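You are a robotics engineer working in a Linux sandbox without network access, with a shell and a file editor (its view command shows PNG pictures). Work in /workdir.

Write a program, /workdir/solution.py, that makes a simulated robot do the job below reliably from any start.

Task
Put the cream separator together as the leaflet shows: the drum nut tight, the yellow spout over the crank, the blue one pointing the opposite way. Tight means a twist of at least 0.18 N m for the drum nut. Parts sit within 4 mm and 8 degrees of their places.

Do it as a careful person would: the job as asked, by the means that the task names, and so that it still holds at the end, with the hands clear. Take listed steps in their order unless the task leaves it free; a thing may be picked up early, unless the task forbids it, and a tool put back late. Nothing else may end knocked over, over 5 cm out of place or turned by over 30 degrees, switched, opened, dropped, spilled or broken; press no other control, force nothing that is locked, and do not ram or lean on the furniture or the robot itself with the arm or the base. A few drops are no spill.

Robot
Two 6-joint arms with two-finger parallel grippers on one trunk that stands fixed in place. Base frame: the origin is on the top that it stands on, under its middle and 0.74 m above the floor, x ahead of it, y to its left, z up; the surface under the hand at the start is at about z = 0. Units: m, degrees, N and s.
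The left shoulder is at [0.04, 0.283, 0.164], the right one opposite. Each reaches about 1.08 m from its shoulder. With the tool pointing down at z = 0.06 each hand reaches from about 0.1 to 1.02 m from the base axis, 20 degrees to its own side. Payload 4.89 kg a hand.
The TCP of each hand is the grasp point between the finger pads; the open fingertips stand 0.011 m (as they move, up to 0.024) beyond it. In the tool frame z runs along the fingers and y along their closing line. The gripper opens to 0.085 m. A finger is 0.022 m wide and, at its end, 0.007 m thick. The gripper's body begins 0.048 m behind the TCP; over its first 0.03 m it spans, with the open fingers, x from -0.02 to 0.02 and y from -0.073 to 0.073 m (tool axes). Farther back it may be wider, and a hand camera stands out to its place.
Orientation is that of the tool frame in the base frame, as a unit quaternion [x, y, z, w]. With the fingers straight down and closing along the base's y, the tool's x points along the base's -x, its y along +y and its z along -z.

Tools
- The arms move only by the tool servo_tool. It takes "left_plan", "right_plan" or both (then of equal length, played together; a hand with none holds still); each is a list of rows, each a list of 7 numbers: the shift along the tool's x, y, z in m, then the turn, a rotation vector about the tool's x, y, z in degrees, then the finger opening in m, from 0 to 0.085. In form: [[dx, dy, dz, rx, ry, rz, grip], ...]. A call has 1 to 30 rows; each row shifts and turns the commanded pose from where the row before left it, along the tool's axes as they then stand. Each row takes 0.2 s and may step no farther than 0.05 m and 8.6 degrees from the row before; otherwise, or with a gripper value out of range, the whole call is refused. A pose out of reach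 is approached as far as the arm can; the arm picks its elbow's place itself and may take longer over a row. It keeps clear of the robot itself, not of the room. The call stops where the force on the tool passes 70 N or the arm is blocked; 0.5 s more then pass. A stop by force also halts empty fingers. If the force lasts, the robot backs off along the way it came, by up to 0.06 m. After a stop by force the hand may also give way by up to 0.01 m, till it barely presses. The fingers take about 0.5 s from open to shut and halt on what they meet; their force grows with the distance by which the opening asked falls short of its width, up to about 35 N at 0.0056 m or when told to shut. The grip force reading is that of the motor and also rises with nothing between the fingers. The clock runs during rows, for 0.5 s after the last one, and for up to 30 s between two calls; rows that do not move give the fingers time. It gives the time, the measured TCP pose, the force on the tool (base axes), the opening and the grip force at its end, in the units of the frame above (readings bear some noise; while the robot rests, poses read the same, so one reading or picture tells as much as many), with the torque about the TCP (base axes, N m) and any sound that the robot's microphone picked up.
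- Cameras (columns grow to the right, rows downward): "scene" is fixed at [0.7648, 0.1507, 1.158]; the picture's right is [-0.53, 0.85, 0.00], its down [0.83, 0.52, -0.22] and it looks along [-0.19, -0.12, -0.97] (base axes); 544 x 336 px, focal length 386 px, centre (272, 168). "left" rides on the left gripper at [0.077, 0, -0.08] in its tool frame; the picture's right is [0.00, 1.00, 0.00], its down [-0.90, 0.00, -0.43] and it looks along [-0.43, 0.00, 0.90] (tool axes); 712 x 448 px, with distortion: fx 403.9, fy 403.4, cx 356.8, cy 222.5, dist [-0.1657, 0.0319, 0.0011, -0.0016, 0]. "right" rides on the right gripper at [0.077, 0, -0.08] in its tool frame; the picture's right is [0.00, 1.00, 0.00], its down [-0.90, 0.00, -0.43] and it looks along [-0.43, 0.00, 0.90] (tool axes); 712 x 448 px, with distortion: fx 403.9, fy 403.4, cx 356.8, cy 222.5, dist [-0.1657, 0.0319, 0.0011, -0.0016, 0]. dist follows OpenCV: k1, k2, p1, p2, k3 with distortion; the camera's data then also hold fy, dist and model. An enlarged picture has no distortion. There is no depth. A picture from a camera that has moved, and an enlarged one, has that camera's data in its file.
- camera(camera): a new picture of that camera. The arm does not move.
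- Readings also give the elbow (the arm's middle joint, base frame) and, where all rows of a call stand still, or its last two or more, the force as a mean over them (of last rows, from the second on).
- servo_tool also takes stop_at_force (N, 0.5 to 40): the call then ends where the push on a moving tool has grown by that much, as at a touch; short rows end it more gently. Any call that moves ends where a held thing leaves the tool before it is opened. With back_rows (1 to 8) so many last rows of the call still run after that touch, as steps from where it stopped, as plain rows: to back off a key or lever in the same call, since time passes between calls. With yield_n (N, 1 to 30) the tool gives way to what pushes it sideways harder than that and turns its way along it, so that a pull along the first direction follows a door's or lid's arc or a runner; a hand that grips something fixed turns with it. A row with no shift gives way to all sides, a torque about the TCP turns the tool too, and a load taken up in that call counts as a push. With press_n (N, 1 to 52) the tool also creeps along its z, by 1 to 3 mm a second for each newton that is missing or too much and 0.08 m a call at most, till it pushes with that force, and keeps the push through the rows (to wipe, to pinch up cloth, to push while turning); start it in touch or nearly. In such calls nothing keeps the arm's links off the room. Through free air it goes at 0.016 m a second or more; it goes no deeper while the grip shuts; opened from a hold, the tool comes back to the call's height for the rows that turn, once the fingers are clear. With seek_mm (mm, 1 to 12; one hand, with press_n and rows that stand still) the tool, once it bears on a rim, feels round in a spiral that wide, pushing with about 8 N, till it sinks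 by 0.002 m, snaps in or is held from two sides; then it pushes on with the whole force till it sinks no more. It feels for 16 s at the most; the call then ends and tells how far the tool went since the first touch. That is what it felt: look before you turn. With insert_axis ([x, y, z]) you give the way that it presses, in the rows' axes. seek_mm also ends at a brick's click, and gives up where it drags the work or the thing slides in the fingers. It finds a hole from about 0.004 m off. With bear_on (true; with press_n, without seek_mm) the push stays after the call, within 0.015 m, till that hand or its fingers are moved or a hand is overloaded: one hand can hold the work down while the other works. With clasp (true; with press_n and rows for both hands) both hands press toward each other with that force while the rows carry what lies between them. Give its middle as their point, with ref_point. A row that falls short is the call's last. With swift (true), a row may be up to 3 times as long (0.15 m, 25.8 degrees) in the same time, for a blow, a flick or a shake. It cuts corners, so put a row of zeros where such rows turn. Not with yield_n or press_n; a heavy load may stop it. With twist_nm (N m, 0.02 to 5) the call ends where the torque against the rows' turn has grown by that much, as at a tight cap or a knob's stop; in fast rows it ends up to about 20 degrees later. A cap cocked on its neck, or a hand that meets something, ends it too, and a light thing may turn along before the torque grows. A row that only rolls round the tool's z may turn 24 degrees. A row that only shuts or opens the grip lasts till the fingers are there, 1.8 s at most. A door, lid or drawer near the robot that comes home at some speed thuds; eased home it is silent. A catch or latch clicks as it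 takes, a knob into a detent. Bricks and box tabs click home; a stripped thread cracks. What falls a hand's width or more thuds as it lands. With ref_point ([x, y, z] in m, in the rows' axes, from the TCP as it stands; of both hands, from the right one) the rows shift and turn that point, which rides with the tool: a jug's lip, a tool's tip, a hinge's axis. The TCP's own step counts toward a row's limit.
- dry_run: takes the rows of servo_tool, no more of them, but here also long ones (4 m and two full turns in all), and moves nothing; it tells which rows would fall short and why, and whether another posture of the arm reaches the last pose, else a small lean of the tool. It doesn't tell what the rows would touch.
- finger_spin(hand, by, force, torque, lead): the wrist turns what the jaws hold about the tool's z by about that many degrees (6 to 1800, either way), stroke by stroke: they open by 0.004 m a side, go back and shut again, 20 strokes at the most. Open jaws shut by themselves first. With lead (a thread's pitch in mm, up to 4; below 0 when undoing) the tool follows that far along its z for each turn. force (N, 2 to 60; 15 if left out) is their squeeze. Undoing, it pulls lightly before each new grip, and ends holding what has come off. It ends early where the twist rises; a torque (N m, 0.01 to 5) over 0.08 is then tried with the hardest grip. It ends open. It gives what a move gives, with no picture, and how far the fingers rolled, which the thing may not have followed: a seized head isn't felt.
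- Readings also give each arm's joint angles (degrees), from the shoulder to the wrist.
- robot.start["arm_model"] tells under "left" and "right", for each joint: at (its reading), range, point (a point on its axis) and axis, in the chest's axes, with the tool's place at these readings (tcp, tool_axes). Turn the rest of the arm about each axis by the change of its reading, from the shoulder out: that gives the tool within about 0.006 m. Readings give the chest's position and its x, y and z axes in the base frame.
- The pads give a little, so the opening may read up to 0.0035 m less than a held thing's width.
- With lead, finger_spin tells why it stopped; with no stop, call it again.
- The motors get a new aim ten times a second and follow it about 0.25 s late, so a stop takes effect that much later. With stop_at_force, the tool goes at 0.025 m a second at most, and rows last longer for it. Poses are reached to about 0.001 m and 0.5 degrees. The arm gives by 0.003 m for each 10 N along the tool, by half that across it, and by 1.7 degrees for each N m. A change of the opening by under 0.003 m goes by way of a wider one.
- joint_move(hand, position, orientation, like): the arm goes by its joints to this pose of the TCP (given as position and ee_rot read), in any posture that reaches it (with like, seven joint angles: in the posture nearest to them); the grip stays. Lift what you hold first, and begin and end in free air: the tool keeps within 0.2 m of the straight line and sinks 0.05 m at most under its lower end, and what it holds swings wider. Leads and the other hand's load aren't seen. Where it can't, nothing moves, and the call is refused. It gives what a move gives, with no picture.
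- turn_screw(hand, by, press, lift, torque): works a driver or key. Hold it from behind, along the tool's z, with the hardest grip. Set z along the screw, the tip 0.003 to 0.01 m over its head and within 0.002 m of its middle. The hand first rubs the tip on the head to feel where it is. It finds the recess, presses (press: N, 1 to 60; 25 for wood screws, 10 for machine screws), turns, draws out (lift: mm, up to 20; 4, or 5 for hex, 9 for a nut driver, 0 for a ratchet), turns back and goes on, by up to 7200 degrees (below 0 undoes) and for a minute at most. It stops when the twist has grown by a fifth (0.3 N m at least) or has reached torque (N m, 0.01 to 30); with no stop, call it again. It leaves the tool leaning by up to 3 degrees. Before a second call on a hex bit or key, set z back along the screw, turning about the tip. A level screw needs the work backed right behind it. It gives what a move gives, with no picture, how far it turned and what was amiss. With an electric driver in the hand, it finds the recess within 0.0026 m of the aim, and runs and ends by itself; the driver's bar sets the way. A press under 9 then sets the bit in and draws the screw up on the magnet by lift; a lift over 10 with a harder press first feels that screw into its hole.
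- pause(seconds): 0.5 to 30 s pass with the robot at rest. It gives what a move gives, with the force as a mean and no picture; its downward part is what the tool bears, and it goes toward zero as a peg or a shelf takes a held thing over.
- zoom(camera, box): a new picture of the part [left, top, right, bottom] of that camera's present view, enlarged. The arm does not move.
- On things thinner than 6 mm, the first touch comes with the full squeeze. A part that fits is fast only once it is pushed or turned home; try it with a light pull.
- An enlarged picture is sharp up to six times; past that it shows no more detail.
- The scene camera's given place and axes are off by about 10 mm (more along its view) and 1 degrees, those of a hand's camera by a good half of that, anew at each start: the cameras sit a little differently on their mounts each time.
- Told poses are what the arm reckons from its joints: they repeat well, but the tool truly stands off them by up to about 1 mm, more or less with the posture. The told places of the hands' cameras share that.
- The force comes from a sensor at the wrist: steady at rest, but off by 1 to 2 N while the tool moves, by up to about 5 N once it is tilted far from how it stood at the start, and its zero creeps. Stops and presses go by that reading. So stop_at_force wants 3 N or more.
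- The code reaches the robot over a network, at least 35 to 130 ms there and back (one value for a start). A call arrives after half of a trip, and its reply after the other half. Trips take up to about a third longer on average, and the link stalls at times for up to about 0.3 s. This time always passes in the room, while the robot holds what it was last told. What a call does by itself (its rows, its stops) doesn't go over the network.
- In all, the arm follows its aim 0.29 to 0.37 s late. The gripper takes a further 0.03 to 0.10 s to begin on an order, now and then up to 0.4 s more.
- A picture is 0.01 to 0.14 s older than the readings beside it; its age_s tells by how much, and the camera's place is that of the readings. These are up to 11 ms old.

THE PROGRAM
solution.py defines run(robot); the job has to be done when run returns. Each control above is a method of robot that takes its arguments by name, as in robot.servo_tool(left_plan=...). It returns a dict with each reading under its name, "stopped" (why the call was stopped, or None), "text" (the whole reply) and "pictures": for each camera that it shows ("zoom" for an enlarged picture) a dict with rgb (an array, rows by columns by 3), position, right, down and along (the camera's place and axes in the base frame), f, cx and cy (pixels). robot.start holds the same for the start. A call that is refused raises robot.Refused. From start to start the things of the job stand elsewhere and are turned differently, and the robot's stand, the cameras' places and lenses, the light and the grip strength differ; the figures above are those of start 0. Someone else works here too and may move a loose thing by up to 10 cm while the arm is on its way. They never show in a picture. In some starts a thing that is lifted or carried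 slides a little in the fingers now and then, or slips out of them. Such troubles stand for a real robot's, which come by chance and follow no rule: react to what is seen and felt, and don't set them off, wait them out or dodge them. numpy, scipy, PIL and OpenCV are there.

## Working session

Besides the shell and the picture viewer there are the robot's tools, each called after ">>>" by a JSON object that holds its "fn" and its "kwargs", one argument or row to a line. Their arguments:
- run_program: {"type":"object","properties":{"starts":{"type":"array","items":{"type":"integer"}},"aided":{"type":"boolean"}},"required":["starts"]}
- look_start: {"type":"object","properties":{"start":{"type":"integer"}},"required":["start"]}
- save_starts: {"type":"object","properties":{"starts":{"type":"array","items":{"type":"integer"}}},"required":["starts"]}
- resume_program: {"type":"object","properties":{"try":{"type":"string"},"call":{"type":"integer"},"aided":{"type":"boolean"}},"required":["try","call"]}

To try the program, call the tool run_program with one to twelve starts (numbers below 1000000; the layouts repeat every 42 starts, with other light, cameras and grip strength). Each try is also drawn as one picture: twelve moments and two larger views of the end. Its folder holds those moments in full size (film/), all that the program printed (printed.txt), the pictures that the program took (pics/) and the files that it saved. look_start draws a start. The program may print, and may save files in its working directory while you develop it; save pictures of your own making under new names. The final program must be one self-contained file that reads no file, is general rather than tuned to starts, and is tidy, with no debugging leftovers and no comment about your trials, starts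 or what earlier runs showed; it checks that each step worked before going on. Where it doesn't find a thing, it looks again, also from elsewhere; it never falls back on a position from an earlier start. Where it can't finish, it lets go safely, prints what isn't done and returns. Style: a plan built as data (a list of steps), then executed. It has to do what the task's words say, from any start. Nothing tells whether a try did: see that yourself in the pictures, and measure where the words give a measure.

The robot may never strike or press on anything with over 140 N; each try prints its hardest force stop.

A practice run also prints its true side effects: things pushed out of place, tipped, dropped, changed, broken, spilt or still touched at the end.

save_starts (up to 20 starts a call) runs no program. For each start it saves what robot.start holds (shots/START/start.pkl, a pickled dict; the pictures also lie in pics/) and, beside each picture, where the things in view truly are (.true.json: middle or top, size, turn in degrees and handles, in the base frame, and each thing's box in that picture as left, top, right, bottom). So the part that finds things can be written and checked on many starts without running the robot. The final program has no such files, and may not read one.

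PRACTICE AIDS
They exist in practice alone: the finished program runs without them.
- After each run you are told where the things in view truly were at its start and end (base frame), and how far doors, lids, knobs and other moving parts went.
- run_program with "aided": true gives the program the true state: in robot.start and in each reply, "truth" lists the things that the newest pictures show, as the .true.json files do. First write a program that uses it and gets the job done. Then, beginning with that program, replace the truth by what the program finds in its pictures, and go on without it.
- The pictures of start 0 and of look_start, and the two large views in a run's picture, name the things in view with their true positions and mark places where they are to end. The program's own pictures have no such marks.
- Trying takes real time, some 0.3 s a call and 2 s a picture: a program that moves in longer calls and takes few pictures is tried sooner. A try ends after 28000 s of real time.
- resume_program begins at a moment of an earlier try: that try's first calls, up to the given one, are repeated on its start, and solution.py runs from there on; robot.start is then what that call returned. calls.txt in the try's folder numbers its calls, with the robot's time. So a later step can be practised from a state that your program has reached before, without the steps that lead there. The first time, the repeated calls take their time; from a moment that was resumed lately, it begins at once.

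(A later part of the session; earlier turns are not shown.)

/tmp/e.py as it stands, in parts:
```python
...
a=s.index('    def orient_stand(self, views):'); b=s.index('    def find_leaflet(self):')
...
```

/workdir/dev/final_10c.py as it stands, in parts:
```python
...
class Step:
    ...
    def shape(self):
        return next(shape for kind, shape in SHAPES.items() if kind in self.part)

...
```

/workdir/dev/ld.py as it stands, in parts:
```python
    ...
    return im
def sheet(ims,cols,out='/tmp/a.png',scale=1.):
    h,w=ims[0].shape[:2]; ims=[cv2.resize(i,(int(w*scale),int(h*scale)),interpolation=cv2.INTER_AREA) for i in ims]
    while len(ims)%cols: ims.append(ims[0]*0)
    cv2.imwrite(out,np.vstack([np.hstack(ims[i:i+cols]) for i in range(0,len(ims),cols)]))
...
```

>>> {"fn": "run_program", "kwargs": {
  "starts": [40,41]
}}

```text
start 40: the program ran to its end; ended at 946 s after 339 calls; force stops 0; side effects: none; picture: runs/038_start40/film.png
truly, at the start (base frame, m): separator stand middle [0.433, -0.049, 0.071], turned -86.0 degrees; drum base middle [0.518, 0.406, 0.041], turned -171.0 degrees; cone disc middle [0.595, 0.085, 0.028], turned 90.0 degrees; cone disc middle [0.595, 0.165, 0.028], turned 90.0 degrees; cone disc middle [0.595, 0.245, 0.028], turned 90.0 degrees; cone disc middle [0.595, 0.325, 0.028], turned 90.0 degrees; drum hood middle [0.395, 0.115, 0.036], turned 90.0 degrees; skim milk spout middle [0.42, -0.255, 0.033], turned -90.0 degrees; cream spout middle [0.52, -0.35, 0.033], turned 90.0 degrees; float chamber middle [0.605, -0.21, 0.042], turned 90.0 degrees; milk float middle [0.699, -0.373, 0.021], turned -119.0 degrees; separator milk bowl middle [0.364, 0.344, 0.043], turned -74.0 degrees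; separator crank middle [0.626, -0.051, 0.023], turned 90.0 degrees; drum nut middle [0.571, -0.496, 0.007], turned 66.0 degrees; separator board middle [0.52, -0.05, 0.019], turned 90.0 degrees; cream separator leaflet middle [0.206, -0.076, 0.133], turned 80.0 degrees
truly, at the end (base frame, m): separator stand middle [0.433, -0.049, 0.071], turned -86.0 degrees; drum base middle [0.433, -0.047, 0.154], turned 89.0 degrees; cone disc middle [0.433, -0.048, 0.156], turned 66.0 degrees; cone disc middle [0.433, -0.048, 0.151], turned 58.0 degrees; cone disc middle [0.433, -0.048, 0.161], turned 43.0 degrees; cone disc middle [0.433, -0.048, 0.147], turned 46.0 degrees; drum hood middle [0.433, -0.048, 0.16], turned 76.0 degrees; skim milk spout middle [0.431, -0.013, 0.133], turned 93.0 degrees; cream spout middle [0.435, -0.082, 0.165], turned -86.0 degrees; float chamber middle [0.434, -0.048, 0.206], turned 114.0 degrees; milk float middle [0.434, -0.047, 0.217], turned -89.0 degrees; separator milk bowl middle [0.433, -0.048, 0.26], turned -130.0 degrees; separator crank middle [0.439, -0.132, 0.09], turned -86.0 degrees; cream separator leaflet middle [0.205, -0.072, 0.133], turned 80.0 degrees
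Setback: the nut is not where it was.
The cream separator is put together.

start 41: the program ran to its end; ended at 1055 s after 355 calls; force stops 0; side effects: none; picture: runs/038_start41/film.png
truly, at the start (base frame, m): separator stand middle [0.478, -0.061, 0.071], turned 90.0 degrees; drum base middle [0.331, 0.243, 0.041], turned 72.0 degrees; cone disc middle [0.592, 0.072, 0.028], turned 90.0 degrees; cone disc middle [0.592, 0.152, 0.028], turned 90.0 degrees; cone disc middle [0.592, 0.232, 0.028], turned 90.0 degrees; cone disc middle [0.592, 0.312, 0.028], turned 90.0 degrees; drum hood middle [0.443, 0.213, 0.036], turned 141.0 degrees; skim milk spout middle [0.418, -0.268, 0.033], turned -90.0 degrees; cream spout middle [0.557, -0.527, 0.023], turned -63.0 degrees; float chamber middle [0.603, -0.223, 0.042], turned 90.0 degrees; milk float middle [0.698, -0.359, 0.021], turned 73.0 degrees; separator milk bowl middle [0.475, 0.362, 0.043], turned 175.0 degrees; separator crank middle [0.624, -0.064, 0.023], turned 90.0 degrees; drum nut middle [0.641, -0.365, 0.021], turned -158.0 degrees; separator board middle [0.518, -0.063, 0.019], turned 90.0 degrees; cream separator leaflet middle [0.206, -0.032, 0.133], turned 91.0 degrees
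truly, at the end (base frame, m): separator stand middle [0.478, -0.061, 0.071], turned 90.0 degrees; cone disc middle [0.478, -0.063, 0.161], turned 70.0 degrees; cone disc middle [0.478, -0.063, 0.156], turned 62.0 degrees; cone disc middle [0.478, -0.063, 0.151], turned 62.0 degrees; cone disc middle [0.478, -0.063, 0.147], turned 49.0 degrees; drum hood middle [0.478, -0.063, 0.16], turned 111.0 degrees; skim milk spout middle [0.478, -0.098, 0.133], turned -90.0 degrees; cream spout middle [0.477, -0.028, 0.165], turned 90.0 degrees; float chamber middle [0.478, -0.063, 0.206], turned 110.0 degrees; separator milk bowl middle [0.478, -0.063, 0.26], turned 126.0 degrees; separator crank middle [0.477, 0.022, 0.09], turned 90.0 degrees; cream separator leaflet middle [0.205, -0.029, 0.133], turned 91.0 degrees
Setback: the crank is not where it was.
Setback: the crank doesn't show in its seat.
The cream separator is put together.
```

View /workdir/runs/038_start41/film.png

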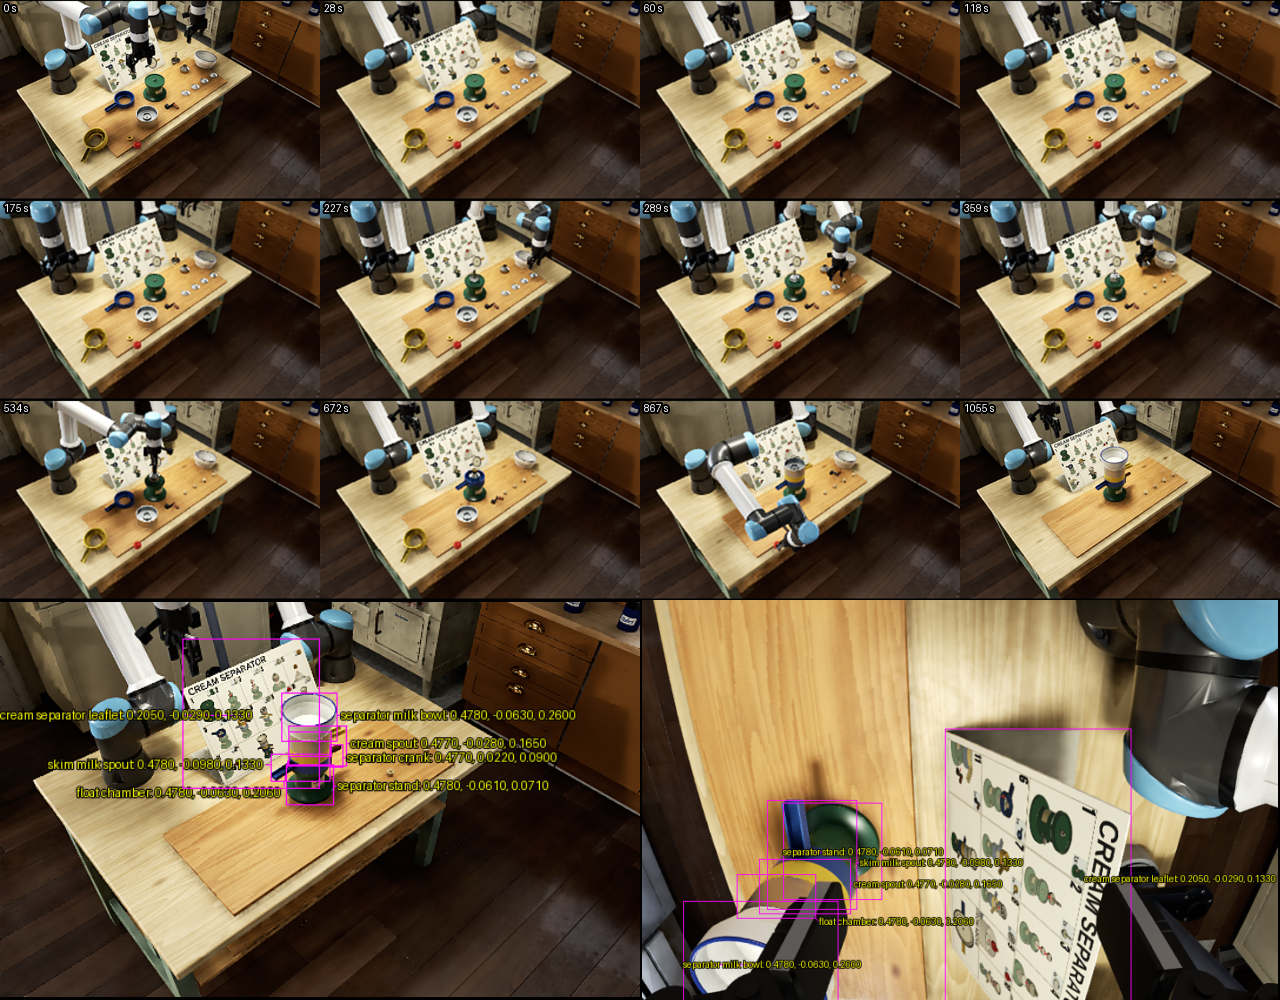

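```bash
cd /workdir; cmp solution.py dev/final_10c.py && cmp solution.py runs/038_start41/solution.py && echo same; grep -n "open(\|note(\|#DEV\|truth\|import os\|pickle" solution.py | grep -v "in_the_open(" ; for s in 40 41; do grep "finger_spin" runs/038_start$s/calls.txt | tr '\n' ';'; echo; done; sed -n '300,356p' runs/038_start41/calls.txt | awk '{printf "%s %s %s | ", $1,$2,$4} NR%8==0{print ""}'; cd runs/038_start41/pics; python - <<'P'
import cv2,numpy as np,glob
fs=sorted(glob.glob('*_zoom.png'))[-16:]; ims=[]
for f in fs:
    im=cv2.imread(f); h,w=im.shape[:2]; s=min(380/w,240/h); im=cv2.resize(im,(int(w*s),int(h*s)))
    c=np.zeros((240,380,3),np.uint8); c[:im.shape[0],:im.shape[1]]=im
    cv2.putText(c,f[:3],(5,20),0,0.7,(0,255,0),2); ims.append(c)
cv2.imwrite('/tmp/a.png',np.vstack([np.hstack(ims[i:i+4]) for i in range(0,16,4)]))
P
```

```text
same
186 516.0 s finger_spin;187 578.9 s finger_spin;188 615.8 s finger_spin;
166 470.9 s finger_spin;167 534.0 s finger_spin;168 569.9 s finger_spin;
300 916.7 servo_tool | 301 919.9 servo_tool | 302 921.1 servo_tool | 303 923.4 servo_tool | 304 923.5 zoom | 305 938.4 servo_tool | 306 938.4 zoom | 307 940.3 servo_tool | 
308 943.9 servo_tool | 309 943.9 zoom | 310 945.4 servo_tool | 311 946.5 servo_tool | 312 948.7 servo_tool | 313 955.7 servo_tool | 314 957.2 servo_tool | 315 957.3 zoom | 
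316 959.0 servo_tool | 317 961.0 servo_tool | 318 961.0 zoom | 319 963.2 servo_tool | 320 963.3 zoom | 321 965.3 servo_tool | 322 966.7 servo_tool | 323 971.8 servo_tool | 
324 974.1 servo_tool | 325 974.2 zoom | 326 975.4 servo_tool | 327 977.6 servo_tool | 328 977.6 zoom | 329 979.0 pause | 330 981.3 servo_tool | 331 984.8 servo_tool | 
332 984.9 zoom | 333 989.5 servo_tool | 334 989.5 zoom | 335 993.2 servo_tool | 336 993.3 zoom | 337 1015.4 servo_tool | 338 1015.4 zoom | 339 1019.1 servo_tool | 
340 1019.2 zoom | 341 1022.9 servo_tool | 342 1022.9 zoom | 343 1025.2 pause | 344 1027.5 servo_tool | 345 1033.4 servo_tool | 346 1037.5 servo_tool | 347 1040.6 servo_tool | 
348 1044.1 servo_tool | 349 1045.5 servo_tool | 350 1047.7 servo_tool | 351 1049.0 servo_tool | 352 1051.4 servo_tool | 353 1054.6 servo_tool | 354 1054.7 zoom | 355 1054.8 zoom | 
```

View /tmp/a.png

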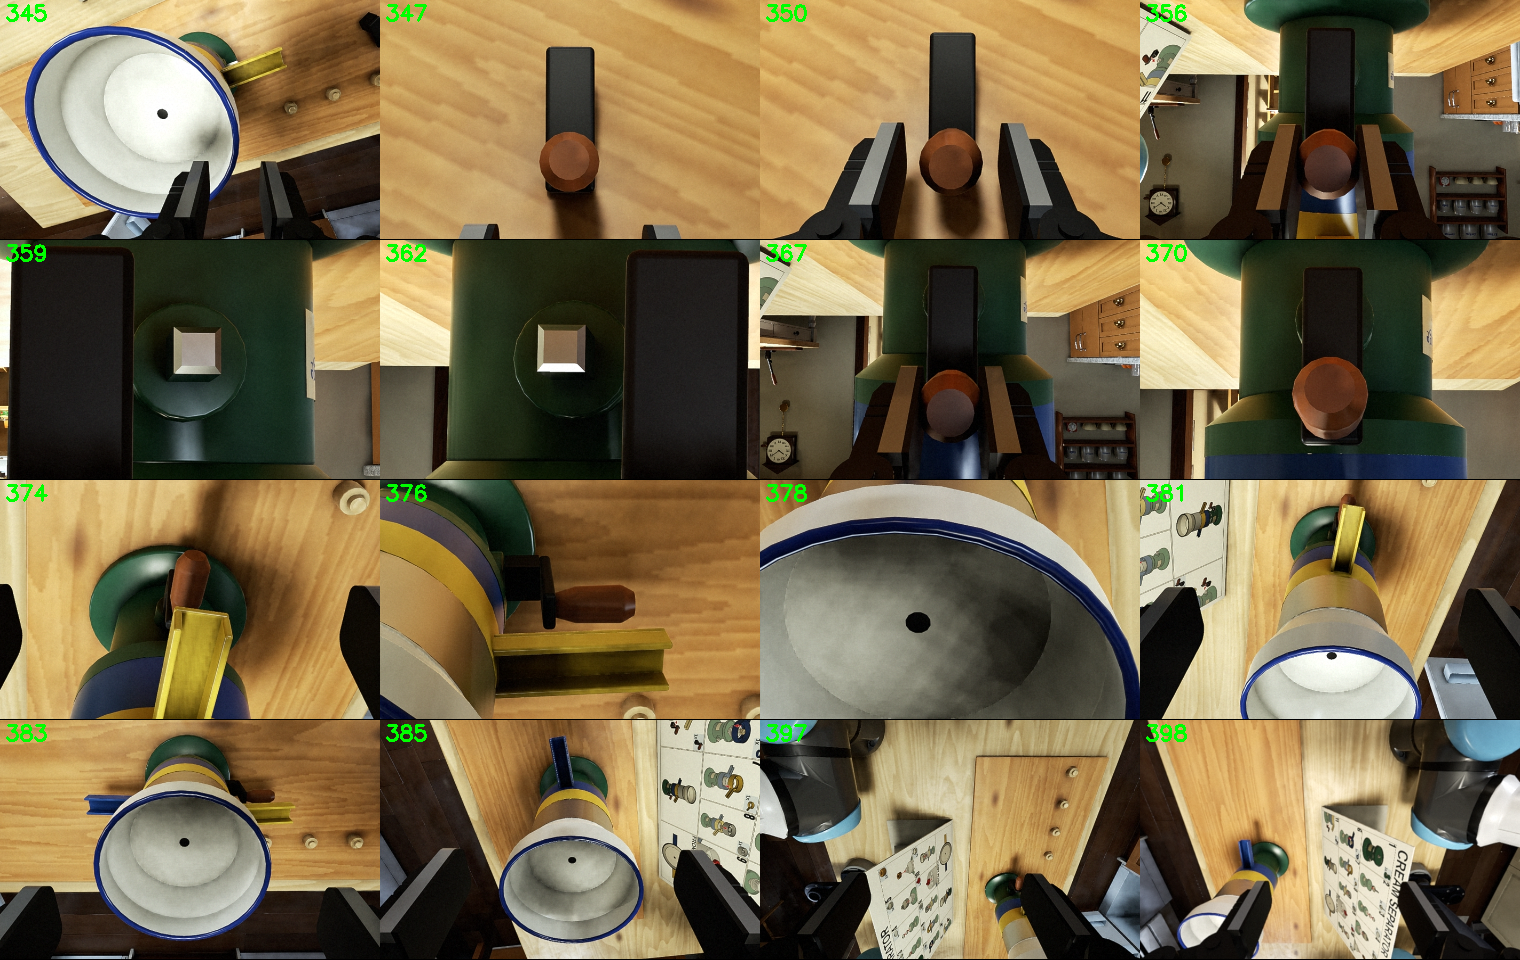

